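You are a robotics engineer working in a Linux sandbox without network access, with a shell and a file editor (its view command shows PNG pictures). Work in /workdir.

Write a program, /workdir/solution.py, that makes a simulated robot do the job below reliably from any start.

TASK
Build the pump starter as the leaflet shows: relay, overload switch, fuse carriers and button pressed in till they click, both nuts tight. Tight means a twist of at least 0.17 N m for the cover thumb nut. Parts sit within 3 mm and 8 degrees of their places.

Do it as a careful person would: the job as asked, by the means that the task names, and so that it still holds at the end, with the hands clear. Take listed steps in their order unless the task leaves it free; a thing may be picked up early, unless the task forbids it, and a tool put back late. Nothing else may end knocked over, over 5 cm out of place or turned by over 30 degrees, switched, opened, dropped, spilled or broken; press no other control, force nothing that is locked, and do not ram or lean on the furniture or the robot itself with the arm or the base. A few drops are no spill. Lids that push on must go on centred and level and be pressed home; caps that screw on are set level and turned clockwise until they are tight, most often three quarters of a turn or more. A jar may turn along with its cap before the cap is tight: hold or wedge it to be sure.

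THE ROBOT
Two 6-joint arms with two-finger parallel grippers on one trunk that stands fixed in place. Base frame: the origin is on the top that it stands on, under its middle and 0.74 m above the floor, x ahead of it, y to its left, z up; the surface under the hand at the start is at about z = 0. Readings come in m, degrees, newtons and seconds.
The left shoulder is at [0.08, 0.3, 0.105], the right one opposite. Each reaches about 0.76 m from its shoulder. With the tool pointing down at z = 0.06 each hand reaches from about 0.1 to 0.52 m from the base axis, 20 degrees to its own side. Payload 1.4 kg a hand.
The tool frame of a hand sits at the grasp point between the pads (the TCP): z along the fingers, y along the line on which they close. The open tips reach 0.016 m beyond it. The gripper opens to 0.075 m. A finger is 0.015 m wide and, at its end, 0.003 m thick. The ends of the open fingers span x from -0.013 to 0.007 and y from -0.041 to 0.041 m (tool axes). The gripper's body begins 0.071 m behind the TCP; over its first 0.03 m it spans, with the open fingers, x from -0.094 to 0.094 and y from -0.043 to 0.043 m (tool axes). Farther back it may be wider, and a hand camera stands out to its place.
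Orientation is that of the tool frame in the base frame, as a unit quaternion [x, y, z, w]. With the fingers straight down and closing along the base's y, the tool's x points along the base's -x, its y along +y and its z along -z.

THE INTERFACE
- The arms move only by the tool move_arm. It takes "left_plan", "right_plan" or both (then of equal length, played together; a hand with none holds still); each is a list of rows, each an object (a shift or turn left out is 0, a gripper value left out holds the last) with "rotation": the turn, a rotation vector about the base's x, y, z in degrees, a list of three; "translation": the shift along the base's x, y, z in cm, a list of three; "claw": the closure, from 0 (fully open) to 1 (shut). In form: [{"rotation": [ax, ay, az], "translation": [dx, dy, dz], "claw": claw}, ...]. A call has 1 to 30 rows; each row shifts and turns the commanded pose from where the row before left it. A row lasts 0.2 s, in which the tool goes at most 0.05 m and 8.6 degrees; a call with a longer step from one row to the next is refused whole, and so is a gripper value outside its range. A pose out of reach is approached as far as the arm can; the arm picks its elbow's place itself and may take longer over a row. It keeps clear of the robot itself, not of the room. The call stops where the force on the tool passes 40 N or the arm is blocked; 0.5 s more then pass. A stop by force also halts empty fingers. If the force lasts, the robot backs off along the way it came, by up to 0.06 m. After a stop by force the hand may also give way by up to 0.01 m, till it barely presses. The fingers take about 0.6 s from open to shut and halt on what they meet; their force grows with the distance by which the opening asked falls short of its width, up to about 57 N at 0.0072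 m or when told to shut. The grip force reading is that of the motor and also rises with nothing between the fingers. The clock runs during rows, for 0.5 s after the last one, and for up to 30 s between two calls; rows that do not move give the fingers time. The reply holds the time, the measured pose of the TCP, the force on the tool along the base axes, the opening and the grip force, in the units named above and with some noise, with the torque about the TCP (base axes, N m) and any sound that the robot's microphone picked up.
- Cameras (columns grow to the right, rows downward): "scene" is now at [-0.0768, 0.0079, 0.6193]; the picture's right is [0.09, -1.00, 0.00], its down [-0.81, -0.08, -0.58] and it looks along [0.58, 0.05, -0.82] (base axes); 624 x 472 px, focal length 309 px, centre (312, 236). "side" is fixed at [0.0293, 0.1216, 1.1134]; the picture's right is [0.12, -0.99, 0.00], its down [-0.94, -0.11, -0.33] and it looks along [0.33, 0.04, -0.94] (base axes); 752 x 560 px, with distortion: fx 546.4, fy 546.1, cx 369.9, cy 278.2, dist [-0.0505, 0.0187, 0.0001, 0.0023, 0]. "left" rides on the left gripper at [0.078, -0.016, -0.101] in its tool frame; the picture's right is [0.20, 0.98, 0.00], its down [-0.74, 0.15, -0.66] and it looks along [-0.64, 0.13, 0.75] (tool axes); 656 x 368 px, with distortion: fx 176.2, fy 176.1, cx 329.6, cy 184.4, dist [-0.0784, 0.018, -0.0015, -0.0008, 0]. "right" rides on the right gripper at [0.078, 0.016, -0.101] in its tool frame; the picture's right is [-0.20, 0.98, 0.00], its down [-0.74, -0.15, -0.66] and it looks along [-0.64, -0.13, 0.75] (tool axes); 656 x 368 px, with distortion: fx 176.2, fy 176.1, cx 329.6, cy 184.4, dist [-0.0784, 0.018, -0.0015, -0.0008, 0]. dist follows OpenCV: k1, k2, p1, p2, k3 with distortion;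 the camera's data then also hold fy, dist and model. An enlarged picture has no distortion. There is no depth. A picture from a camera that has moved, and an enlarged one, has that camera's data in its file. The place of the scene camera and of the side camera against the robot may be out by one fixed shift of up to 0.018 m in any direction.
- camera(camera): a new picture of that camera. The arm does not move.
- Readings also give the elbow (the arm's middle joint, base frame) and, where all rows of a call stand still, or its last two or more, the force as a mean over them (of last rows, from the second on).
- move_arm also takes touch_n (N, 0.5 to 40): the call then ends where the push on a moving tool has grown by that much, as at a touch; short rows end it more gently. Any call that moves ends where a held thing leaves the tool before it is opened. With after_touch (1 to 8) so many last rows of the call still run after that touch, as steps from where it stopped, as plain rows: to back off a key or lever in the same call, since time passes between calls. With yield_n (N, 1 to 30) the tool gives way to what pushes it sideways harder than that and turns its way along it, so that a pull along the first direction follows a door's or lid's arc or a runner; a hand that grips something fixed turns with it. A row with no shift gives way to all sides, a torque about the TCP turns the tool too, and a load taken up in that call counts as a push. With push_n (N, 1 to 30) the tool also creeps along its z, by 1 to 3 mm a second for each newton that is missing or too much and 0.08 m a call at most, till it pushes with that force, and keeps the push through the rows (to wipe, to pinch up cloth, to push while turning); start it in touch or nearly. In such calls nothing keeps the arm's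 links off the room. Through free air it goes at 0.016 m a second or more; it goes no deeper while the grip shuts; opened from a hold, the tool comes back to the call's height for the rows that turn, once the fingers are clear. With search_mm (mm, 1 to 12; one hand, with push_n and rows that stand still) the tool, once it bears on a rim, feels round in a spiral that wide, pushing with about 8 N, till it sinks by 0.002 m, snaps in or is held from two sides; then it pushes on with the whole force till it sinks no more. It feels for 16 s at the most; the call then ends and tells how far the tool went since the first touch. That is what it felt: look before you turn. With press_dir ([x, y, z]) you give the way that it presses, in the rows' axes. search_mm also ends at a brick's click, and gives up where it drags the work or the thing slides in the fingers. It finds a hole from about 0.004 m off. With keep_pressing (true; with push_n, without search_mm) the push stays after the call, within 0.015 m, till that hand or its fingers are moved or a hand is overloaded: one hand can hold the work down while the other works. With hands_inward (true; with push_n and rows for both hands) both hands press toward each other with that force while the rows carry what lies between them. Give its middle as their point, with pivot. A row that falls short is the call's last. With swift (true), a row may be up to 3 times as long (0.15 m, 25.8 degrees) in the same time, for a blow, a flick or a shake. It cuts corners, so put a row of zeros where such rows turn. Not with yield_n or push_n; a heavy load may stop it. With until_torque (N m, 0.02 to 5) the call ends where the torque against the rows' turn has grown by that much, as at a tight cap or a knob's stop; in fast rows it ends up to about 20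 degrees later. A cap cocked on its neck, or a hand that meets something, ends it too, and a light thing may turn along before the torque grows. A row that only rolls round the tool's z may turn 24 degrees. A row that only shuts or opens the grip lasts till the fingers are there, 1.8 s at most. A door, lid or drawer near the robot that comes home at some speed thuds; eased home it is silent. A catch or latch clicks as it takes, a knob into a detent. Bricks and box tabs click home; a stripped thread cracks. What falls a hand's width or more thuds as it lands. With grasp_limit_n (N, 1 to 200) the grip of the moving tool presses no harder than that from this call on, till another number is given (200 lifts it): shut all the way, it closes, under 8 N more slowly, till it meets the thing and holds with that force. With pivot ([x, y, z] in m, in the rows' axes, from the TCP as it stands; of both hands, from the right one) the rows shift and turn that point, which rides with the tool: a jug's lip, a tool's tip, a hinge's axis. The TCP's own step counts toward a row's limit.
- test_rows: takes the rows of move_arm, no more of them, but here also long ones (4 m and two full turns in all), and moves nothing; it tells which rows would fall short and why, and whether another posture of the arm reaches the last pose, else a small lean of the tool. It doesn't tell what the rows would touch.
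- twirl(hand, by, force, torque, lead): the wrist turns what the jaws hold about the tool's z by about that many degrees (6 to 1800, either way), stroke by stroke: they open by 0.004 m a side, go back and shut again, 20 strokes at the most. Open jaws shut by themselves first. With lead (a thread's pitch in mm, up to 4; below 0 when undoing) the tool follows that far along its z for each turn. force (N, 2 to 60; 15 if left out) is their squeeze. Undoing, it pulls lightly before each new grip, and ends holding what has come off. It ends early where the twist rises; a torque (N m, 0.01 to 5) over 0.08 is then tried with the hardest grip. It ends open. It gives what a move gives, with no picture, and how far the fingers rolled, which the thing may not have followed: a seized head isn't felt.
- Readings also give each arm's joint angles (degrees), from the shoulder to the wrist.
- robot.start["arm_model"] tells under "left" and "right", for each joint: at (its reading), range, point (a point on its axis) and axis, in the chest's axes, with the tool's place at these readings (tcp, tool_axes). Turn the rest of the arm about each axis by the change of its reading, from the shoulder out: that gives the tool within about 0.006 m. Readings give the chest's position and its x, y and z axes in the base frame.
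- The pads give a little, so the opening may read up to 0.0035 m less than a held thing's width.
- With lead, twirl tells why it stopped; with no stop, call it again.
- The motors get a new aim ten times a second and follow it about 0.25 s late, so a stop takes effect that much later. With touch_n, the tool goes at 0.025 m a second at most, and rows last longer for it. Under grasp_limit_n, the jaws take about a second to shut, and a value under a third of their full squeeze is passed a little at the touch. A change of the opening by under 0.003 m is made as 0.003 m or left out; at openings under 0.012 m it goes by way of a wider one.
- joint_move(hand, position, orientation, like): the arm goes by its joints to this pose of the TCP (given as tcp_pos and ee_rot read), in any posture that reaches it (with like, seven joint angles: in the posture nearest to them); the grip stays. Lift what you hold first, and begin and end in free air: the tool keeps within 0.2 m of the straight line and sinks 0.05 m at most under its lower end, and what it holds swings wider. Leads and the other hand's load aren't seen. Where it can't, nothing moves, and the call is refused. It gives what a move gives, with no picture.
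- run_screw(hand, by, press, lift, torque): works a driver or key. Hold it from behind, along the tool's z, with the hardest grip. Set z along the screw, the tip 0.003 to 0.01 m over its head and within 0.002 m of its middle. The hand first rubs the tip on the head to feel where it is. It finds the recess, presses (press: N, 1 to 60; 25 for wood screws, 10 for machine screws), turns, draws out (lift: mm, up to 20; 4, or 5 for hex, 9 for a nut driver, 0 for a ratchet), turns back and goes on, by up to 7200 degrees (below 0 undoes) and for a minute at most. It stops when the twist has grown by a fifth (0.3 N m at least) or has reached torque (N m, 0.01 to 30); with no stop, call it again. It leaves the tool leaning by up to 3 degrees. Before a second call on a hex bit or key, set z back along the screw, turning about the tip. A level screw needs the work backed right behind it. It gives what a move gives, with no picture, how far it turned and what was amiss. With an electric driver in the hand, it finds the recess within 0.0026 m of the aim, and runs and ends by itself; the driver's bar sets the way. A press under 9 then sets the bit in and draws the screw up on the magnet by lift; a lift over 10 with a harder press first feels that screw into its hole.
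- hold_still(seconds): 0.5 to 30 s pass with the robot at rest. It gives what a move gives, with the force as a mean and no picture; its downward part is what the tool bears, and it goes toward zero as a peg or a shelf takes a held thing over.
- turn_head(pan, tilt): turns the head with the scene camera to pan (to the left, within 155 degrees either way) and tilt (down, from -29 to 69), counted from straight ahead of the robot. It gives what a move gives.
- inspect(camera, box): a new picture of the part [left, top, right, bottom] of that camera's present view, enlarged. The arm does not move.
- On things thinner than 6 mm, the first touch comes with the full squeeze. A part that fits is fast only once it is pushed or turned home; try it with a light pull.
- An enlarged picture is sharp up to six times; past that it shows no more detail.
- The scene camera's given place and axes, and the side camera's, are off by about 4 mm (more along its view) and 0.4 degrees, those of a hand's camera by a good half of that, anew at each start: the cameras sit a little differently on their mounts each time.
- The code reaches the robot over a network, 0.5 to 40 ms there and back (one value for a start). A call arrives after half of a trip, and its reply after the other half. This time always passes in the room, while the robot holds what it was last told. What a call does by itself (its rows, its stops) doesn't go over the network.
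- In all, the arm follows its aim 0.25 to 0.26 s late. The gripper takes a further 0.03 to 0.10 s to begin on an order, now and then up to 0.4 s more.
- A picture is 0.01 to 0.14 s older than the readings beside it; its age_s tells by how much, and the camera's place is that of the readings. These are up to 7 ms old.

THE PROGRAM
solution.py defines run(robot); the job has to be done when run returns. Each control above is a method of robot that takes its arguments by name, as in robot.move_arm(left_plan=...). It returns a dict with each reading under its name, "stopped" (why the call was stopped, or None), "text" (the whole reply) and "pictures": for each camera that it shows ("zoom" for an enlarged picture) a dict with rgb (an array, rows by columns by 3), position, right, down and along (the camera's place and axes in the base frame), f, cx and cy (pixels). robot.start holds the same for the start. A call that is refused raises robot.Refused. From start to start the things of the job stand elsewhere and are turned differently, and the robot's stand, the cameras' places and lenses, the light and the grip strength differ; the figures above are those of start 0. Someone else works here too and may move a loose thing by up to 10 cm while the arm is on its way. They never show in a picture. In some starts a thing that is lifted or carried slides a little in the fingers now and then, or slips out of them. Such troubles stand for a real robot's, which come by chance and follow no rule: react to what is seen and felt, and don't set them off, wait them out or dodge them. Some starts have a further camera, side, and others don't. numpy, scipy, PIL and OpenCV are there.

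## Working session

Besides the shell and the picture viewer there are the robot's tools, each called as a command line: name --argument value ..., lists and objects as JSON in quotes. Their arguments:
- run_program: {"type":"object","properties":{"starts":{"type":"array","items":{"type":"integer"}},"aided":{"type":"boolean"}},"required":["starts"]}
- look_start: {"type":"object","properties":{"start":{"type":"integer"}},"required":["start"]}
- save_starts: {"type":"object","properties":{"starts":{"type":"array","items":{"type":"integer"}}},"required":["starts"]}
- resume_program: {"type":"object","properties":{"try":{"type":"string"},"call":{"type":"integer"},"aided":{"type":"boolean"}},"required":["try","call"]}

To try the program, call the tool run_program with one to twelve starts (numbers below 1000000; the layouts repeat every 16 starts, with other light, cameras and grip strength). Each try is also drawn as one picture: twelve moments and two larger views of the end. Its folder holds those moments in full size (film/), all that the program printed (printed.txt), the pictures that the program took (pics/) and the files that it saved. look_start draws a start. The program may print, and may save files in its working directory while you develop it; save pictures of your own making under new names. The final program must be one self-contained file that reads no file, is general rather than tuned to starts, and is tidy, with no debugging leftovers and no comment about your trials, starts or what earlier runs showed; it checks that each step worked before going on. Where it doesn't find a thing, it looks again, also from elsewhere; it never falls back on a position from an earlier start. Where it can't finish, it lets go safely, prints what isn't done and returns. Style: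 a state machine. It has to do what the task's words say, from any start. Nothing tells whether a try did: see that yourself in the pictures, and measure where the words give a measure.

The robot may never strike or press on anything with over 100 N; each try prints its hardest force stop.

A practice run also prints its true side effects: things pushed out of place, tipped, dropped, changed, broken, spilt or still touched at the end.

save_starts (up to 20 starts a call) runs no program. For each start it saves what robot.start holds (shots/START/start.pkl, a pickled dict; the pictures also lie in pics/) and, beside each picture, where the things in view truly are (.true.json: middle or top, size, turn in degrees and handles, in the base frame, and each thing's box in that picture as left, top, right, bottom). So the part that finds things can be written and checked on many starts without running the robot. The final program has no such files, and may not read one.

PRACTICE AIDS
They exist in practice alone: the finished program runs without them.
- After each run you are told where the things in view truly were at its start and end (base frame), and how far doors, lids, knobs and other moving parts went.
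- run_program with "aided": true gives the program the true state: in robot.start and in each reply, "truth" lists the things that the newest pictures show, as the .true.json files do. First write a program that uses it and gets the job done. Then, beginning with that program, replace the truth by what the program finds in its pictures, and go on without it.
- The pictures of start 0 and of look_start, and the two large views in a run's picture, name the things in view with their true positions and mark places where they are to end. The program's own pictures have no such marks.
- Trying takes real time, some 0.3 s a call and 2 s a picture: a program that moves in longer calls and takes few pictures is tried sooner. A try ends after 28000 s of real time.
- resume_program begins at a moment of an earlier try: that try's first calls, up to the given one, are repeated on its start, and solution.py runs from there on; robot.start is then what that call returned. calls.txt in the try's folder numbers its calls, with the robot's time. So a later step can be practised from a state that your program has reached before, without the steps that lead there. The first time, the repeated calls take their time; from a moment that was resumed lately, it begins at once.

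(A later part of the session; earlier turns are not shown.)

```bash
cd /workdir && cat src/h_bench.py
```

```text
# --------------------------------------------------------------------------------------------
# The bench: where everything is, and safe ways between
# --------------------------------------------------------------------------------------------

TUCKED = np.array([0.0, -10, 100, 86, 90, 0])
PARKED = np.array([-135.0, 10, 80, 86, 90, 0])
LEVERS = np.array([10, 10, 8, 5.5, 4, 2.5])  # mm that the hand may move for a degree of each joint
STAND_CLOUD = STAND.cloud(10)
LIMB_CLOUDS = {link: limb.cloud(25) for link, limb in LIMBS.items()}
BACK_WALL = np.array([(x, 200, z) for x in range(-900, 900, 40) for z in range(0, 500, 40)], float)
BACKDROP = Body([block((-900, 900), (-900, 900), (200, 210), (150, 150, 150))], 100, relief=0.0)
SURE, CLEAR = 0.55, 0.72
HOVER = (55, 45, 32)


def joint_room(joints):
    """How many degrees a posture is from the nearest limit or from a straight elbow."""
    room = np.minimum(joints - LOWEST, HIGHEST - joints).min(-1)
    return np.nan_to_num(np.minimum(room, (joints[..., 2] - 24) / 2), nan=-1.0)


def arm_room(arm, joints, gap, cloud, enough):
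    """The room, up to enough, that an arm has in a posture: from a cloud, and from the robot itself."""
    if not np.isfinite(joints).all():
        return -np.inf
    chain = arm.links(joints)
    pieces = arm.hand(chain[-1], gap) + [(LIMBS[2], chain[2]), (LIMBS[3], chain[3])]
    return clearance(pieces, cloud, 1.5 * own_room(arm.side, joints, enough / 1.5))


def tucked(joints):
    return np.r_[joints[0], TUCKED[1:5], np.clip(joints[5], -60, 60)]


class Bench:
    """What is known of the things and the robot, and the means of finding out more."""

    def __init__(self, robot, kinds):
        self.head = Head(robot)
        self.arms = [Arm(robot, side) for side in SIGN]
        self.housing, self.leaflet = Thing(HOUSING), Thing(LEAFLET)
        self.parts = [Thing(kind) for kind in kinds]
        self.mat_outline = None
        self.random = np.random.default_rng(0)

    def standing(self, without=None):
        """The things whose places are known and which aren't in a hand."""
        carried = [arm.held for arm in self.arms]
        return [thing for thing in (self.housing, self.leaflet, *self.parts)
                if thing.pose is not None and thing is not without and thing not in carried]

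    def loose(self):
        return [part for part in self.parts if not part.fitted and all(part is not arm.held for arm in self.arms)]

    def robot_scene(self):
        return [(STAND, np.eye(4))] + [piece for arm in self.arms for piece in arm.scene()]

    def scene(self, without=None):
        """Everything that a picture may show, as (body, pose)."""
        carried = [(arm.held.kind.body, arm.tool @ arm.grip) for arm in self.arms if arm.held not in (None, without)]
        return self.robot_scene() + carried + [(thing.kind.body, thing.pose)
                                               for thing in self.standing(without) if thing.known]

    def obstacles(self, arm, without=None, alone=False):
        """Points on everything that this arm must not touch; alone leaves the other arm out."""
        clouds = [STAND_CLOUD] + [apply(thing.pose, thing.kind.cloud) for thing in self.standing(without)]
        if self.leaflet.known:
            clouds.append(apply(self.leaflet.pose, BACK_WALL))
        for other in self.arms:
            if other is not arm and not alone:
                chain = other.links(other.joints)
                clouds += [apply(chain[link], cloud) for link, cloud in LIMB_CLOUDS.items()]
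                clouds += [apply(pose, body.points) for body, pose in other.hand(other.tool, other.gap)]
        return np.vstack(clouds)

    # Moving

    def room(self, arm, joints, cloud):
        """How far the arm and its load are, in this posture, from the cloud and the mat."""
        chain = arm.links(joints)
        load = [(arm.held.kind.body, chain[-1] @ arm.grip)] if arm.held else []
        room = min(70.0, altitude(arm.hand(chain[-1], arm.gap) + load))
        room = clearance(load, np.vstack([cloud, apply(chain[1], LIMB_CLOUDS[1])]), room) if load else room
        return arm_room(arm, joints, arm.gap, cloud, room)

    def waypoints(self, arm, end):
        """Postures that may lead away from this one: straight up, lifted back, drawn in, at random."""
        tool = arm.links(end)[-1]
        above = [end, *arm.joints_for(np.array([shift(z=rise) @ tool for rise in (25, 55, 90)]))]
        lifted = [posture - (0, back, 0, 0, 0, 0) for posture in above for back in (0, 12, 28)]
        near = end - (0, 12, 0, 0, 0, 0) + self.random.normal(size=(30, 6)) * (10, 10, 12, 16, 14, 20)
        drawn_in = tucked(end) - [(0, 0, 0, 0, 0, 0), (0, 15, 15, 0, 0, 0), (0, 20, 30, 20, 0, 0)]
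        return [*lifted[1:], *drawn_in, *near]

    def way(self, arm, goal, berth, widening):
        """The shortest list of postures to the goal on which the room widens up to berth, or None."""
        cloud, nodes = self.obstacles(arm), [arm.joints, goal]
        ends = [(arm.links(end)[-1][:3, 3], self.room(arm, end, cloud)) for end in nodes]
        nodes = np.array(nodes + [via for end in nodes for via in self.waypoints(arm, end) if joint_room(via) > 2])
        lengths = np.abs(nodes[:, None] - nodes) @ LEVERS + 150
        failures = np.zeros(len(nodes))

        @functools.cache
        def room_at(a, b, share):
            joints = nodes[a] + share * (nodes[b] - nodes[a])
            here = arm.links(joints)[-1][:3, 3]
            needed = min(berth, *(min(0.8 * room, room - 1.5) + widening * norm(here - end) for end, room in ends))
            return self.room(arm, joints, cloud), needed

        def clear(a, b):
            for node in (a, b):
                if np.less(*room_at(node, node, 0.0)):
                    lengths[node] = lengths[:, node] = np.inf
            share = 0.0
            while share < 1 and np.isfinite(lengths[a, b]):
                room, needed = room_at(a, b, share)
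                if room < needed:
                    lengths[a, b] = lengths[b, a] = np.inf
                    failures[[a, b]] += 1
                share += max(room - needed / 2, 6) / (lengths[a, b] - 149)
            return np.isfinite(lengths[a, b])

        for _ in range(250):
            costs = lengths + 100 * failures * (np.arange(len(nodes)) > 1)
            onward, path = dijkstra(costs, indices=1, return_predecessors=True)[1], [0]
            if onward[0] < 0:
                break
            while path[-1] != 1:
                path.append(onward[path[-1]])
            if all(clear(*sorted(pair)) for pair in zip(path, path[1:])):
                return nodes[path[1:]]
        return None

    def travel(self, arm, goal, berth=28.0):
        """Takes the arm to a posture by a way on which it touches nothing."""
        for other in self.arms:
            if other is not arm and goal is not PARKED:
                self.park(other)
        if self.room(arm, goal, self.obstacles(arm)) < 0:
            raise Setback(f"something is where the {arm.side} arm is to go")
        for share, widening in ((1.0, 0.15), (0.75, 0.08), (0.55, 0.04)):
            postures = self.way(arm, goal, berth * share, widening)
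            if postures is not None:
                return arm.sweep(postures)
        raise Setback(f"there is no free way for the {arm.side} arm")

    def hover(self, arm, tool, heights):
        """Takes the tool over a pose, to the first of these heights that is well within reach and free."""
        postures = arm.joints_for(np.array([shift(z=height) @ tool for height in heights]))
        cloud = self.obstacles(arm, alone=True)
        room = [min(joint_room(joints), 6, self.room(arm, joints, cloud) + 1) if joint_room(joints) > 0 else 0
                for joints in postures]
        if max(room) < 1:
            raise Setback("a pose is out of reach")
        self.travel(arm, postures[np.argmax(room)])

    def rise(self, arm):
        """Lifts the hand straight up, as far as it can, if it is close to anything."""
        for height in HOVER if self.room(arm, arm.joints, self.obstacles(arm)) < 20 else ():
            if joint_room(arm.joints_for(shift(z=height) @ arm.tool)) > 1:
                return arm.move(shift(z=height) @ arm.tool, 10)

    def park(self, arm):
        if np.abs(arm.joints - PARKED).max() > 8:
            self.travel(arm, PARKED)

    def swing_back(self, arm):
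        """Parks an arm before anything is known: it is drawn in first, and turns on the spot."""
        arm.sweep([tucked(arm.joints), tucked(PARKED), PARKED])

    # The housing, and the cameras' and arms' errors

    def find_housing(self):
        view, others = self.head.picture(), self.robot_scene()
        for spot in spots(view, hue_picture(view, others), HOUSING):
            zoom = self.head.close_up(spot, 150)
            pose = recognise(zoom, HOUSING, spot, zoom.among(others), HOUSING.rests)[1]
            if pose is not None:
                found = fit([zoom], HOUSING.body, pose, freedoms(pose, (5, 5, 15), (1, 1, 2)), others, (8, 4, 3))
                if found.score > 0.6:
                    self.housing.place(shift(*found.pose[:2, 3]) @ rz(heading(found.pose[:3, 0])))
                    self.head.correct(found.pose, self.housing.pose)
                    return True
        return False

    def find_surroundings(self):
        """Finds the leaflet and how far the mat goes."""
        view, others = self.head.picture(), self.scene(self.leaflet)
        hue_of = hue_picture(view, others)
        score, pose = find_leaflet(view, hue_of, self.housing.pose)
        if score > 0.6:
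            self.leaflet.place(fit([view], LEAFLET.body, pose, on_mat(pose, 10), others, (5, 3)).pose)
        mat, points = from_above(view, hue_of == MAT_HUE, 0.0, 0.0)
        self.mat_outline = ConvexHull(points[cv2.erode(mat, np.ones((7, 7))) > 0][:, :2]).equations

    @property
    def landmark(self):
        """The thing by which the hands find their places: the housing, or the cover that hides it."""
        return next((part for part in self.parts if part.kind is COVER and part.fitted), self.housing)

    def landmark_in(self, view, wide=False):
        """Fits the landmark in a view; wide if the camera may be several degrees off."""
        landmark = self.landmark
        body = HOUSING.body if landmark is self.housing else COVER.outline
        pose, middle = landmark.pose, apply(landmark.pose, (0, 0, 20))
        built = [thing for thing in self.standing(landmark) if thing.fitted or thing is self.housing]
        attached = [(thing.kind.body, inv(pose) @ thing.pose) for thing in built]
        others = view.among([(other, place) for other, place in self.scene(landmark)
                             if all(place is not thing.pose for thing in built)])
        scale = view.focal[0] / view.depth(middle)
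        if wide:
            guesses = []
            for roll in range(-9, 10, 3):
                sight = middle - view.pose[:3, 3]
                rolled = shift(*middle) @ turn(sight / norm(sight) * roll) @ shift(*-middle) @ pose
                pixels, score = slide(view, body, rolled, int(view.focal[0] * 0.16), others)
                guesses.append((score, swing(view, middle, pixels) @ rolled))
            pose = max(guesses, key=lambda guess: guess[0])[1]
        doubt = 2.0 if wide else 0.35
        twists = freedoms(view.pose, turns=[doubt / 2] * 3) + freedoms(pose @ shift(z=20), [4 * doubt] * 3, [doubt] * 3)
        reaches = [int(scale * size) + 3 for size in ((9, 5, 2, 0) if wide else (4, 1.5, 0))]
        return fit([view], body, pose, twists, others, reaches, attached)

    def sight_landmark(self, arm, wide=False, learn=False):
        """Corrects an arm's pose by a close-up of the landmark; gives the view, if it is there."""
        landmark = self.landmark
        bounds = ((-100, 100), (-66, 66), (0, 45)) if landmark is self.housing else zip(COVER.body.low, COVER.body.high)
        view = arm.close_up(apply(landmark.pose, list(itertools.product(*bounds))), 45 if wide else 5)
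        found = self.landmark_in(view, wide)
        if found.score < 0.6 and not wide:
            wider = self.landmark_in(view, True)
            found = wider if wider.score > found.score + 0.08 and wider.count > 400 else found
        if found.score < 0.55 or found.count < 150:
            return None
        arm.correct(found.pose, landmark.pose, learn and found.count > 600 and landmark is self.housing)
        view.pose = arm.pose
        return view

    def find_mount(self, arm):
        """Measures where the hand's camera sits, from its picture of the fingers."""
        fingers = Body([Solid(apply(pose, solid.points), solid.colour)
                        for body, pose in fingers_at(np.eye(4), arm.gap) for solid in body.solids])
        view = arm.close_up(apply(arm.tool, [(0, y, z) for y in (-45, 45) for z in (-25, TIP)]), 8)
        behind, scale = [(BACKDROP, arm.tool)], view.focal[0] / view.depth(arm.tool[:3, 3])
        pixels = slide(view, fingers, arm.tool, int(10 * scale), behind)[0]
        start = shift(*view.pose[:3, :2] @ pixels / scale) @ arm.tool
        twists = freedoms(arm.pose, (3, 3, 3), (0.2, 0.2, 0.2))
        found = fit([view], fingers, start, twists, behind, (int(3 * scale), 8, 4, 3))
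        if found.score > SURE:
            arm.mount = inv(found.pose) @ arm.pose
        return found.score > SURE

    def viewpoints(self, arm, count):
        """Postures, as unlike as can be, from which the hand's camera sees the housing."""
        middle = apply(self.housing.pose, (0, 0, 20))
        facing = -SIGN[arm.side] * heading(middle - shoulder(arm.side))
        low, high = (facing - 45, -30, 50, -50, 45, -100), (facing + 45, 55, 140, 45, 135, 100)
        joints = self.random.uniform(low, high, (6000, 6))
        joints[:, 3] += 180 - joints[:, 1] - joints[:, 2]
        cameras = arm.links(joints)[-1] @ arm.mount
        x, y, depth = (inv(cameras) @ (*middle, 1)).T[:3]
        good = ((joint_room(joints) > 10) & (np.abs(x) < 0.6 * depth) & (y > -0.5 * depth) & (y < -0.05 * depth)
                & (depth > 170) & (depth < 340) & (cameras[:, 2, 3] > 0.65 * norm([x, y, depth], axis=0)))
        cloud = self.obstacles(arm, alone=True)
        joints = np.array([q for q in joints[good][:150] if self.room(arm, q, cloud) > 50]).reshape(-1, 6)
        scaled = joints * (2, 2, 1.5, 1, 1.3, 0.6)
        apart = 1 / (1 + norm(joints[:, 3:] - (70, 90, 0), axis=1))
        for k in range(min(count, len(joints))):
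            chosen = apart.argmax()
            yield joints[chosen]
            apart = np.minimum(apart if k else np.inf, norm(scaled - scaled[chosen], axis=1))

    def calibrate(self, arm):
        """Learns the arm's errors by looking at the housing from several postures."""
        mounted = self.find_mount(arm)
        for joints in self.viewpoints(arm, 12):
            self.travel(arm, joints, berth=45)
            mounted = mounted or self.find_mount(arm)
            if mounted:
                self.sight_landmark(arm, wide=True, learn=True)
                arm.forget_local()
            if len(arm.model.sightings) >= 6:
                break
        return arm.model.ready

    # The loose parts

    def identify(self, part, view, spot):
        """Tells whether the part is at a spot. To lie otherwise than before, it must fit clearly better so."""
        kind, others = part.kind, view.among(self.scene(part))
        usual = kind.laid_out if part.pose is None else settled(kind, shift(*-part.pose[:3, 3]) @ part.pose)
        merit, pose = recognise(view, kind, spot, others, [usual])
        belief = 0.6 * (abs(usual[2, 2]) > 0.9)
        if part.tumbled:
            other = recognise(view, kind, spot, others, [rest for rest in kind.rests if norm(rest[2] - usual[2]) > 0.5])
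            if other[0] > max(merit, SURE) + 0.08:
                merit, pose = other
            belief = 0.0
        if merit > SURE:
            part.belief = belief
            part.place(oriented(part, view, pose, others))
        return part.known

    def search(self, camera):
        """Checks the loose parts against a new picture and looks in it for those that are missing."""
        view, zooms = camera.picture(), {}
        for part in self.loose():
            if part.known and agreement(view, part.kind, part.pose, self.scene(part)) < 0.3:
                part.lose()
        missing = [part for part in self.loose() if not part.known]
        for part in sorted(missing, key=lambda part: (part.tumbled, part.kind.hue == NO_HUE)):
            for spot in filter(self.is_on_mat, spots(view, hue_picture(view, self.scene()), part.kind)):
                key = (*(spot[:2] // 12), part.kind is COVER)
                if key not in zooms:
                    zooms[key] = camera.close_up(spot, 1.3 * part.kind.radius + 20)
                if self.identify(part, zooms[key], spot):
                    break

    def is_on_mat(self, point, margin=-25.0):
        return (self.mat_outline @ (*point[:2], 1)).max() < -margin

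    def is_taken(self, pose, part):
        """Whether another thing stands where this part would in this pose."""
        clouds = [apply(thing.pose, thing.kind.cloud) for thing in self.standing(part)]
        return clearance([(part.kind.body, pose)], np.vstack(clouds)) < 8

    def sight_part(self, arm, part):
        """Measures a loose part and its neighbours from close by, and the hand's height by it."""
        kind, pose = part.kind, part.pose
        view = arm.close_up(pose[:3, 3], kind.radius + 30)
        others = view.among(self.scene(part))
        scale = view.focal[0] / view.depth(pose[:3, 3])
        pose = swing(view, pose[:3, 3], slide(view, kind.body, pose, int(9 * scale), others)[0]) @ pose
        pose = shift(*pose[:3, 3]) @ shift(*-part.pose[:3, 3]) @ part.pose
        merit, pose = refit(view, part, pose, freedoms(shift(*pose[:3, 3]), (4, 4, 1.5), (0.4, 0.4, 6)), others)
        if merit < SURE:
            return False
        resting = settled(kind, pose)
        arm.set_local(shift(z=resting[2, 3] - pose[2, 3]) @ arm.local)
        part.place(resting)
        view.pose = arm.pose
        for other in self.loose():
            if other is not part and other.known and norm(other.pose[:2, 3] - resting[:2, 3]) < other.kind.radius + 70:
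                merit, pose = refit(view, other, other.pose, on_mat(other.pose, 4), view.among(self.scene(other)))
                if merit > SURE:
                    other.place(settled(other.kind, pose))
        return True

    def load_in(self, view, arm, grip, doubt, pivot):
        """The merit and the grip of the held part in a view; it may have slid by doubt and turned by pivot."""
        kind = arm.held.kind
        pose = arm.tool @ squared(kind, grip)
        pads = frame(*arm.tool[:3, :3].T, apply(pose, Z * kind.handle[1]))
        twists = freedoms(pads, (doubt, 0.4, doubt), (0.4, pivot, 0.4))
        twists += freedoms(pose, turns=(0, 0, doubt)) if kind is COVER else []
        merit, pose = refit(view, arm.held, pose, twists, view.among(self.scene(arm.held)), doubt)
        return merit, inv(arm.tool) @ pose

    def sight_load(self, arm):
        """Measures how the part sits in the fingers; tells whether it can be made out there.

        A fit that has it turned must be clearly the better one. Where it hasn't moved in the
        picture, the clearest measurement so far stays.
        """
        kind = arm.held.kind
        view = arm.close_up(apply(arm.tool @ arm.grip, kind.body.points), 9)
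        merit, grip = self.load_in(view, arm, arm.grip, 3, 1.0 if kind.round else 4.0)
        bar = merit + 0.03
        for pitch in (0, 10, -10, 22, -22):
            if merit < CLEAR or pitch == 0 and kind.round:
                pose = arm.tool @ ry(pitch) @ arm.grip
                reach = int(12 * view.focal[0] / view.depth(pose[:3, 3]))
                pixels = slide(view, kind.outline, pose, reach, view.among(self.scene(arm.held)))[0]
                other = self.load_in(view, arm, inv(arm.tool) @ swing(view, pose[:3, 3], pixels) @ pose, 4, 8)
                if other[0] > max(bar + norm(turn_between(arm.grip, other[1])) / 150, merit):
                    merit, grip = other
        before, after = (view.project(apply(arm.tool @ pose, kind.body.points)) for pose in (arm.grip, grip))
        moved = norm(after - before, axis=1).max() * view.depth(arm.tool[:3, 3]) / view.focal[0]
        if merit > SURE and (moved > 0.6 or merit > arm.grip_merit):
            arm.grip, arm.grip_merit = grip, merit
        return merit > SURE

    def sight_stud(self, arm, seat):
        """A nut's seat, set right by where the dark ring under its stud's tip is seen."""
        (radius, height), middle = STUD_RING, seat[:3, 3]
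        view = arm.close_up(middle + height * Z, 14)
        angles = np.radians(heading(view.pose[:3, 3] - middle) + np.linspace(-75, 75, 15))
        outward = np.c_[np.cos(angles), np.sin(angles), 0 * angles]
        shifts = pixel_grid((-5, -5), (5.1, 5.1), 0.2).reshape(-1, 2) @ np.eye(2, 3)
        ring = middle + height * Z + shifts[:, None] + radius * outward
        cone, dark, shank = (view.sample(view.project(points))[..., 0]
                             for points in (ring + 0.7 * Z - 0.6 * outward, ring, ring - 1.1 * Z + 0.1 * outward))
        scores = np.tanh((np.minimum(cone, shank) - dark) / 0.4).mean(1)
        return shift(*shifts[scores.argmax()]) @ seat if scores.max() > 0.3 else seat

    def sight_fitted(self, camera, part, doubt):
        """The merit and the pose of a part that is meant to be upright where it was left."""
        view = camera.close_up(apply(part.pose, part.kind.body.points), 12)
        twists = freedoms(part.pose, doubt, (2.5, 2.5, 0) if part.kind is NUT else (1.5, 1.5, 1))
        return refit(view, part, part.pose, twists, view.among(self.scene(part)))
```

```bash
cd /workdir && cat src/g_robot.py && cat src/e_kinematics.py
```

```text
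# --------------------------------------------------------------------------------------------
# Cameras and arms
# --------------------------------------------------------------------------------------------


class Setback(Exception):
    """Something didn't go as planned, and the job has to take stock again."""


class Camera:
    """A camera whose believed pose, self.pose, is kept up to date by locate()."""

    def __init__(self, robot, name):
        self.robot, self.name = robot, name
        self.lens = robot.camera(camera=name)["pictures"][name]
        self.mat = View(self.lens).mat

    def picture(self):
        view = View(self.robot.camera(camera=self.name)["pictures"][self.name])
        view.pose = self.locate(view.given)
        return view

    def pixels(self, points):
        """Where points are in the whole picture, and that picture's size."""
        local = apply(inv(self.pose), points)
        flat = local[:, :2] / np.maximum(local[:, 2:], 20)
        square = np.minimum((flat ** 2).sum(1, keepdims=True), 3)
        k1, k2 = self.lens.get("dist", (0, 0))[:2]
        pixels = flat * (1 + k1 * square + k2 * square ** 2) * self.lens["f"] + (self.lens["cx"], self.lens["cy"])
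        return pixels, np.array(np.shape(self.lens["rgb"])[1::-1])

    def close_up(self, points, margin):
        """An enlarged picture of these points and a margin round them."""
        points = np.reshape(points, (-1, 3))
        pixels, size = self.pixels(np.vstack([points + side * margin * self.pose[:3, axis]
                                              for side in (-1, 1) for axis in (0, 1)]))
        low, high = np.clip(pixels.min(0), 0, size), np.clip(pixels.max(0), 0, size)
        half = size / 2 * np.clip(((high - low) / size).max(), 1 / 6, 1)
        middle = np.clip((low + high) / 2, half, size - half)
        box = [int(round(edge)) for edge in (*(middle - half), *(middle + half))]
        view = View(self.robot.inspect(camera=self.name, box=box)["pictures"]["zoom"], self.mat)
        view.pose = self.locate(view.given)
        return view


class Head(Camera):
    """The scene camera. It is set right by the housing, which stands level on the mat."""

    def __init__(self, robot):
        super().__init__(robot, "scene")
        self.correction = np.eye(4)
        self.home, self.aim = tuple(robot.start["head pan, tilt"]), (0, 0)
        self.locate(picture_pose(self.lens))

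    def locate(self, given):
        self.given, self.pose = given, self.correction @ given
        return self.pose

    def correct(self, seen, true):
        self.correction = true @ inv(seen) @ self.correction
        self.locate(self.given)

    def face(self, pan, tilt):
        """Turns the head this far from where it looked at the start."""
        if (pan, tilt) != self.aim:
            self.robot.turn_head(pan=self.home[0] + pan, tilt=min(self.home[1] + tilt, 68))
            self.aim = pan, tilt
            self.picture()


class Calibration:
    """How an arm's true pose differs from its readings, learnt from sightings of the housing.

    The rows of the errors: the base's pose, the joints' zeros, their gains, their give under
    gravity, their play, and the tool's pose on the wrist.
    """
    USUAL = np.array([[0] * 6, [0] * 6, [0] * 6, [0, 0.1, 0.1, 0, 0.1, 0],
                      [-0.15, -0.03, -0.03, -0.06, -0.1, -0.17], [0] * 6])
    DOUBT = np.array([[12, 12, 5, 0.5, 0.5, 0.3], [1, 2, 2.5, 3, 3, 4], [0.3] * 6,
                      [0.01, 0.15, 0.25, 0.5, 0.6, 0.01], [0.05] * 6, [1.5, 1.5, 1.5, 0.3, 0.3, 0.3]])
    MIDDLE = np.array([20, 20, 90, 70, 90, 0])

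    def __init__(self, side):
        self.side, self.sightings = side, []
        self.set_errors(self.USUAL)

    @property
    def ready(self):
        return len(self.sightings) >= 3

    def set_errors(self, errors):
        self.errors = errors
        self.base, self.end = (shift(*row[:3]) @ turn(row[3:]) for row in errors[[0, 5]])

    def twist(self, joints, play):
        """How far each joint truly is from its reading."""
        _, zero, gain, give, slack, _ = self.errors
        torques = gravity_torques(self.side, links(self.side, joints))
        return zero + gain * (joints - self.MIDDLE) / 60 + give * torques + slack * play

    def links(self, joints, play=0):
        chain = [self.base @ link for link in links(self.side, joints + self.twist(joints, play))]
        return chain[:-1] + [chain[-1] @ self.end]

    def joints_for(self, tools, play=0):
        """The readings at which the tool truly has these poses."""
        true = joints_for(self.side, inv(self.base) @ tools @ inv(self.end))
        return true - self.twist(true - self.twist(true, play), play)

    def learn(self, joints, play, in_tool, true, doubts):
        """Takes in that a thing at a true pose was seen at a pose in the tool's frame."""
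        self.sightings.append((joints, play, in_tool, true, doubts))
        joints, play, in_tool, true, doubts = map(np.array, zip(*self.sightings))

        def misfit(scaled):
            self.set_errors(self.USUAL + self.DOUBT * scaled.reshape(6, 6))
            seen = self.links(joints, play)[-1] @ in_tool
            twist = np.degrees(np.cross(true[:, :3, :3], seen[:, :3, :3], axis=1).sum(2) / 2)
            return np.r_[(np.c_[seen[:, :3, 3] - true[:, :3, 3], twist] / doubts).ravel(), scaled]

        start = ((self.errors - self.USUAL) / self.DOUBT).ravel()
        misfit(least_squares(misfit, start, loss="soft_l1", f_scale=2.0, ftol=1e-4).x)


class Arm(Camera):
    """One arm with its camera. Its poses are true ones, as far as they are known.

    A joint trails its command by LAG and its link trails the joint by PLAY; drag and slack keep
    track of the side to which each does so.
    """
    LAG, PLAY = 0.15, 0.15

    def __init__(self, robot, side):
        super().__init__(robot, side)
        self.side, self.model, self.local = side, Calibration(side), np.eye(4)
        self.held, self.grip, self.grip_merit = None, None, 0.0
        self.aimed, self.clicked = None, False
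        self.drag, self.slack = np.zeros((2, 6))
        self.given_mount = self.mount = inv(self.reading_in(robot.start)) @ picture_pose(self.lens)
        self.take(robot.start)

    def reading_in(self, reply):
        reading = shift(*np.array(reply[self.side + "_tcp_pos"]) * 1000)
        reading[:3, :3] = Rotation.from_quat(reply[self.side + "_ee_rot"]).as_matrix()
        return reading

    def take(self, reply):
        """Takes in the readings of a reply."""
        self.gap = reply[self.side + "_finger_gap"] * 1000
        sounds = "".join(line for line in reply["text"].splitlines() if line.startswith("heard"))
        self.clicked |= "snap" in sounds or "click" in sounds
        self.joints = np.delete(np.array(reply[self.side + "_joint angles"], float), 2)
        self.locate(self.reading_in(reply) @ self.given_mount)

    def locate(self, given):
        self.reading = given @ inv(self.given_mount)
        finer = joints_for(self.side, self.reading)
        if np.abs(finer - self.joints).max() < 2:
            self.joints = finer
        self.slack = np.clip(self.slack, self.joints - self.PLAY, self.joints + self.PLAY)
        self.play = (self.joints - self.slack) / self.PLAY
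        self.tool = self.local @ self.model.links(self.joints, self.play)[-1]
        self.pose = self.tool @ self.mount
        return self.pose

    def correct(self, seen, true, learn):
        """Takes in that a thing seen at one pose is at the other: for here, and with learn for good."""
        in_tool = inv(self.tool) @ seen
        if learn:
            self.model.learn(self.joints, self.play, in_tool, true, (0.8, 0.8, 0.8, 0.2, 0.2, 0.2))
        self.set_local(true @ inv(self.model.links(self.joints, self.play)[-1] @ in_tool))

    def set_local(self, local):
        self.local = local
        self.locate(self.reading @ self.given_mount)

    def forget_local(self):
        self.set_local(np.eye(4))

    def links(self, joints):
        return [self.local @ link for link in self.model.links(joints)]

    def joints_for(self, tools, play=0):
        return self.model.joints_for(inv(self.local) @ tools, play)

    def hand(self, tool, gap):
        """The hand's pieces, each a body with its pose."""
        return fingers_at(tool, gap) + [(PALMS[self.side], tool)]

    def scene(self):
        chain = self.links(self.joints)
        return self.hand(self.tool, self.gap) + [(limb, chain[link]) for link, limb in LIMBS.items()]

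    def send(self, rows, **options):
        """Plays rows until they end or are stopped; gives the last reply."""
        for first in range(0, len(rows), 30):
            reply = self.robot.move_arm(**{self.side + "_plan": rows[first:first + 30]}, **options)
            self.take(reply)
            if reply["stopped"]:
                break
        return reply

    def rows(self, path, stride, swing=8.3):
        """The rows that lead from where the arm is through a list of joint readings."""
        if not np.isfinite(path).all():
            raise Setback("a pose is out of reach")
        rows, last, drag = [], self.reading, self.drag
        for before, joints in zip([self.joints, *path], path):
            self.drag = np.clip(self.drag + (joints - before) / 0.08, -1, 1)
            pose = links(self.side, joints + self.LAG * (self.drag - drag))[-1]
            step, twist = pose[:3, 3] - last[:3, 3], turn_between(last, pose)
            count = int(max(norm(step) / stride, norm(twist) / swing)) + 1
            rows += [{"translation": (step / count / 10).tolist(), "rotation": (twist / count).tolist()}] * count
            last = pose
        for joints in path[:-1]:
            self.slack = np.clip(self.slack, joints - self.PLAY, joints + self.PLAY)
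        return rows

    def line(self, *goals):
        """Joint readings along the straight ways through these poses."""
        tools = [self.tool]
        for start, goal in zip([self.tool, *goals], goals):
            count = int(max(norm(goal[:3, 3] - start[:3, 3]) / 20, norm(turn_between(start, goal)) / 7.7)) + 1
            tools += [blend(start, goal, (k + 1) / count) for k in range(count)]
        tools, self.aimed = np.array(tools[1:]), goals[-1]
        return self.joints_for(tools, np.clip((self.joints_for(tools) - self.slack) / self.PLAY, -1, 1))

    def follow(self, path, stride=20):
        """Goes through joint readings in free air."""
        stopped = self.send(self.rows(path, stride))["stopped"]
        if stopped:
            raise Setback(f"the {self.side} arm was stopped: {stopped}")

    def sweep(self, postures):
        """Goes through postures by turning the joints evenly, with a short halt at each."""
        path, last = [], self.joints
        for posture in postures:
            tools = links(self.side, np.linspace(last, posture, 11))[-1]
            length = norm(np.diff(tools[:, :3, 3], axis=0), axis=1).max() * 10
            twist = max(norm(turn_between(a, b)) for a, b in zip(tools, tools[1:])) * 10
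            path += [*np.linspace(last, posture, int(max(length / 38, twist / 8)) + 2)[1:], posture]
            last = posture
        self.follow(path, 45)
        if np.abs(self.joints - last).max() > 8:
            raise Setback(f"the {self.side} arm doesn't get to where it was sent")

    def move(self, goal, stride=20, within=None):
        """Goes straight to a pose, and goes on correcting until it is within so many mm."""
        self.follow(self.line(goal), stride)
        for _ in range(4 if within else 0):
            if norm(goal[:3, 3] - self.tool[:3, 3]) < within and norm(turn_between(self.tool, goal)) < 0.8:
                break
            self.follow(self.line(blend(self.tool, goal, 0.75)))
        if within and norm(goal[:3, 3] - self.tool[:3, 3]) > within + 4:
            raise Setback(f"the {self.side} hand doesn't get to where it was sent")

    def sink(self, depth):
        """Aims the tool lower by this much, whether or not something holds it up."""
        aimed = shift(z=-depth) @ self.aimed
        self.move(shift(z=-depth) @ self.tool, 1.6)
        self.aimed = aimed

    def ease_off(self, rise):
        """Takes back what the last move fell short of its goal, and goes up."""
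        self.move(shift(*(self.tool - self.aimed)[:3, 3]) @ shift(z=rise) @ self.tool, 5)

    def press(self, force):
        """Goes straight down until the push has grown by this force; tells whether it has."""
        stopped = self.send([{"translation": [0, 0, -0.3]}] * 30, touch_n=force)["stopped"]
        self.aimed = self.tool
        return bool(stopped)

    def settle(self):
        """Lets the arm sink until its load stands."""
        self.send([{}] * 5, push_n=2, press_dir=[0, 0, -1])

    def open(self, gap):
        self.send([{"claw": float(np.clip(1 - gap / OPEN_GAP, 0, 1))}], grasp_limit_n=200)

    def squeeze(self, force):
        self.send([{"claw": 1.0}], grasp_limit_n=force)
# --------------------------------------------------------------------------------------------
# The robot's build
# --------------------------------------------------------------------------------------------

SIGN = {"left": 1, "right": -1}
LOWEST = np.array([-148.0, -88, 2, -88, 2, -118])
HIGHEST = np.array([173.0, 118, 175, 88, 178, 118])
UPPER_ARM, FOREARM, WRIST, HAND = 264.0, (245.0, 60.0), 74.0, (44.0, 166.3)
OPEN_GAP, TIP = 75.0, 15.2
DOWN = ry(180)


def shoulder(side):
    return np.array([60.0, 300.0 * SIGN[side], 105.0])


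def hinge(axis, angles, origin=(0, 0, 0)):
    """Poses turned about a coordinate axis, one for each angle."""
    angles = np.radians(angles)
    poses = np.zeros(np.shape(angles) + (4, 4))
    a, b = (axis + 1) % 3, (axis + 2) % 3
    poses[..., axis, axis] = poses[..., 3, 3] = 1
    poses[..., a, a] = poses[..., b, b] = np.cos(angles)
    poses[..., b, a] = np.sin(angles)
    poses[..., a, b] = -np.sin(angles)
    poses[..., :3, 3] = origin
    return poses


def links(side, joints):
    """The poses of the six links and of the tool, for one or many sets of joint angles."""
    q, sign = np.moveaxis(np.asarray(joints, float), -1, 0), SIGN[side]
    steps = (hinge(2, -sign * q[0], shoulder(side)), hinge(1, q[1], (20, 0, 0)),
             hinge(1, q[2] - 90, (0, 0, UPPER_ARM)), hinge(1, q[3] - 90, (FOREARM[0], 0, FOREARM[1])),
             hinge(0, sign * (q[4] - 90), (0, 0, -WRIST)), hinge(2, sign * q[5]),
             shift(-HAND[0], 0, -HAND[1]) @ DOWN)
    return list(itertools.accumulate(steps, np.matmul))


def joints_for(side, poses):
    """The joint angles for one or many tool poses; not a number where the arm is too short."""
    sign = SIGN[side]
    wrist = poses[..., :3, 3] - HAND[0] * poses[..., :3, 0] - HAND[1] * poses[..., :3, 2] - shoulder(side)
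    yaw = np.degrees(np.arctan2(wrist[..., 1], wrist[..., 0]))
    local = hinge(2, -yaw) @ poses
    pitch = np.arctan2(-local[..., 0, 2], -local[..., 2, 2])
    lean = np.degrees(np.arcsin(np.clip(local[..., 1, 2], -1, 1)))
    rest = hinge(0, -lean) @ hinge(1, -np.degrees(pitch)) @ local @ DOWN
    roll = np.degrees(np.arctan2(rest[..., 1, 0], rest[..., 0, 0]))
    out = np.hypot(wrist[..., 0], wrist[..., 1]) + WRIST * np.sin(pitch) - 20
    up = wrist[..., 2] + WRIST * np.cos(pitch)
    length = np.hypot(*FOREARM)
    cosine = (out ** 2 + up ** 2 - UPPER_ARM ** 2 - length ** 2) / (2 * UPPER_ARM * length)
    bend = np.arccos(np.where(np.abs(cosine) < 1, cosine, np.nan))
    lift = np.degrees(np.arctan2(out, up) - np.arctan2(length * np.sin(bend), UPPER_ARM + length * np.cos(bend)))
    elbow = np.degrees(bend + np.arctan2(FOREARM[1], FOREARM[0]))
    return np.stack([-sign * yaw, lift, elbow, np.degrees(pitch) + 180 - lift - elbow,
                     90 + sign * lean, sign * roll], -1)


def gravity_torques(side, chain):
    """About how hard the arm's own weight loads each joint, in N m."""
    weights = ((1, (0, 0, 132), 11.8), (2, (120, 0, 54), 8.3), (3, (0, 0, -50), 4.5),
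               (4, (0, 0, -5), 3.4), (5, (0, 0, -65), 6.9))
    torques = np.zeros(chain[0].shape[:-2] + (6,))
    for joint, axis, sign in ((1, 1, 1), (2, 1, 1), (3, 1, 1), (4, 0, SIGN[side])):
        about = chain[joint][..., :3, axis] * sign
        for link, centre, weight in weights[joint - 1:]:
            lever = (chain[link] @ (*centre, 1) - chain[joint][..., 3]) / 1000
            torques[..., joint] += weight * (lever[..., 0] * about[..., 1] - lever[..., 1] * about[..., 0])
    return torques


def finger_body(sign):
    """One finger in the tool's frame, with its pad at y = 0."""
    def level(z, back, inner, outer, heel):
        return [(x, sign * y, z) for x, y in ((back, inner), (5.7, inner), (5.7, outer), (back, inner + heel))]

    levels = [level(TIP, -5.8, 0.1, 2.95, 1.2), level(-6.4, -23.1, 0.1, 6.4, 2),
              level(-28, -45.1, 2.2, 14.3, 3), level(-42, -63, 3.5, 21, 12),
              level(-53, -94, 4.5, 28, 23), level(-76, -94, 4.5, 28, 23)]
    return Body([Solid(a + b, (52, 52, 56) if i < 2 else None)
                 for i, (a, b) in enumerate(zip(levels, levels[1:]))])


def palm_body(side):
    """The gripper's body and its camera, in the tool's frame."""
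    y = -17 * SIGN[side]
    stalk = [(x, v + dy, z + dz) for x, v, z in ((-18, 0, -125), (85, y, -119))
             for dy in (-6, 6) for dz in (-6, 6)]
    cube = apply(shift(89, y, -114) @ rz(-11 * SIGN[side]) @ ry(-41),
                 list(itertools.product((-12, 12), repeat=3)))
    return Body([block((-94, 8), (-48, 48), (-95, -69)), block((-94, -70), (-17, 17), (-113, -95)),
                 lathe([(31, -200), (31, -95)], None, (-HAND[0], 0), 10), Solid(stalk), Solid(cube)], berth=3)


FINGERS = {sign: finger_body(sign) for sign in (-1, 1)}
PALMS = {side: palm_body(side) for side in SIGN}
LIMBS = {1: Body([block((-38, 38), (-50, 50), (-35, 300))], berth=7),
         2: Body([block((-38, 60), (-50, 50), (-38, 90)), block((60, 275), (-36, 36), (22, 92))], berth=10),
         3: Body([block((-38, 70), (-40, 40), (-108, 32))], berth=8)}
STAND = Body([lathe([(50, 0), (50, 30), (26, 45)], sides=12),
              Solid(apply(ry(-15), lathe([(26, 0), (26, 450)], sides=12).points))]
             + [solid for y in (-300, 300) for solid in (
                 block((22, 98), (y - 102, y + 102), (0, 22)), lathe([(50, 0), (50, 135)], None, (60, y), 12))],
             berth=13)


def fingers_at(tool, gap):
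    return [(body, tool @ shift(0, sign * gap / 2, 0)) for sign, body in FINGERS.items()]


OPEN_HANDS = {side: np.vstack([apply(pose, body.cloud(12))
                               for body, pose in [*fingers_at(np.eye(4), OPEN_GAP), (palm, np.eye(4))]])
              for side, palm in PALMS.items()}


def own_room(side, joints, enough):
    """The room, up to enough, that the open hand has from the stand and from its own upper arm."""
    chain = links(side, joints)
    return clearance([(STAND, np.eye(4)), (LIMBS[1], chain[1])], apply(chain[-1], OPEN_HANDS[side]), enough)
```

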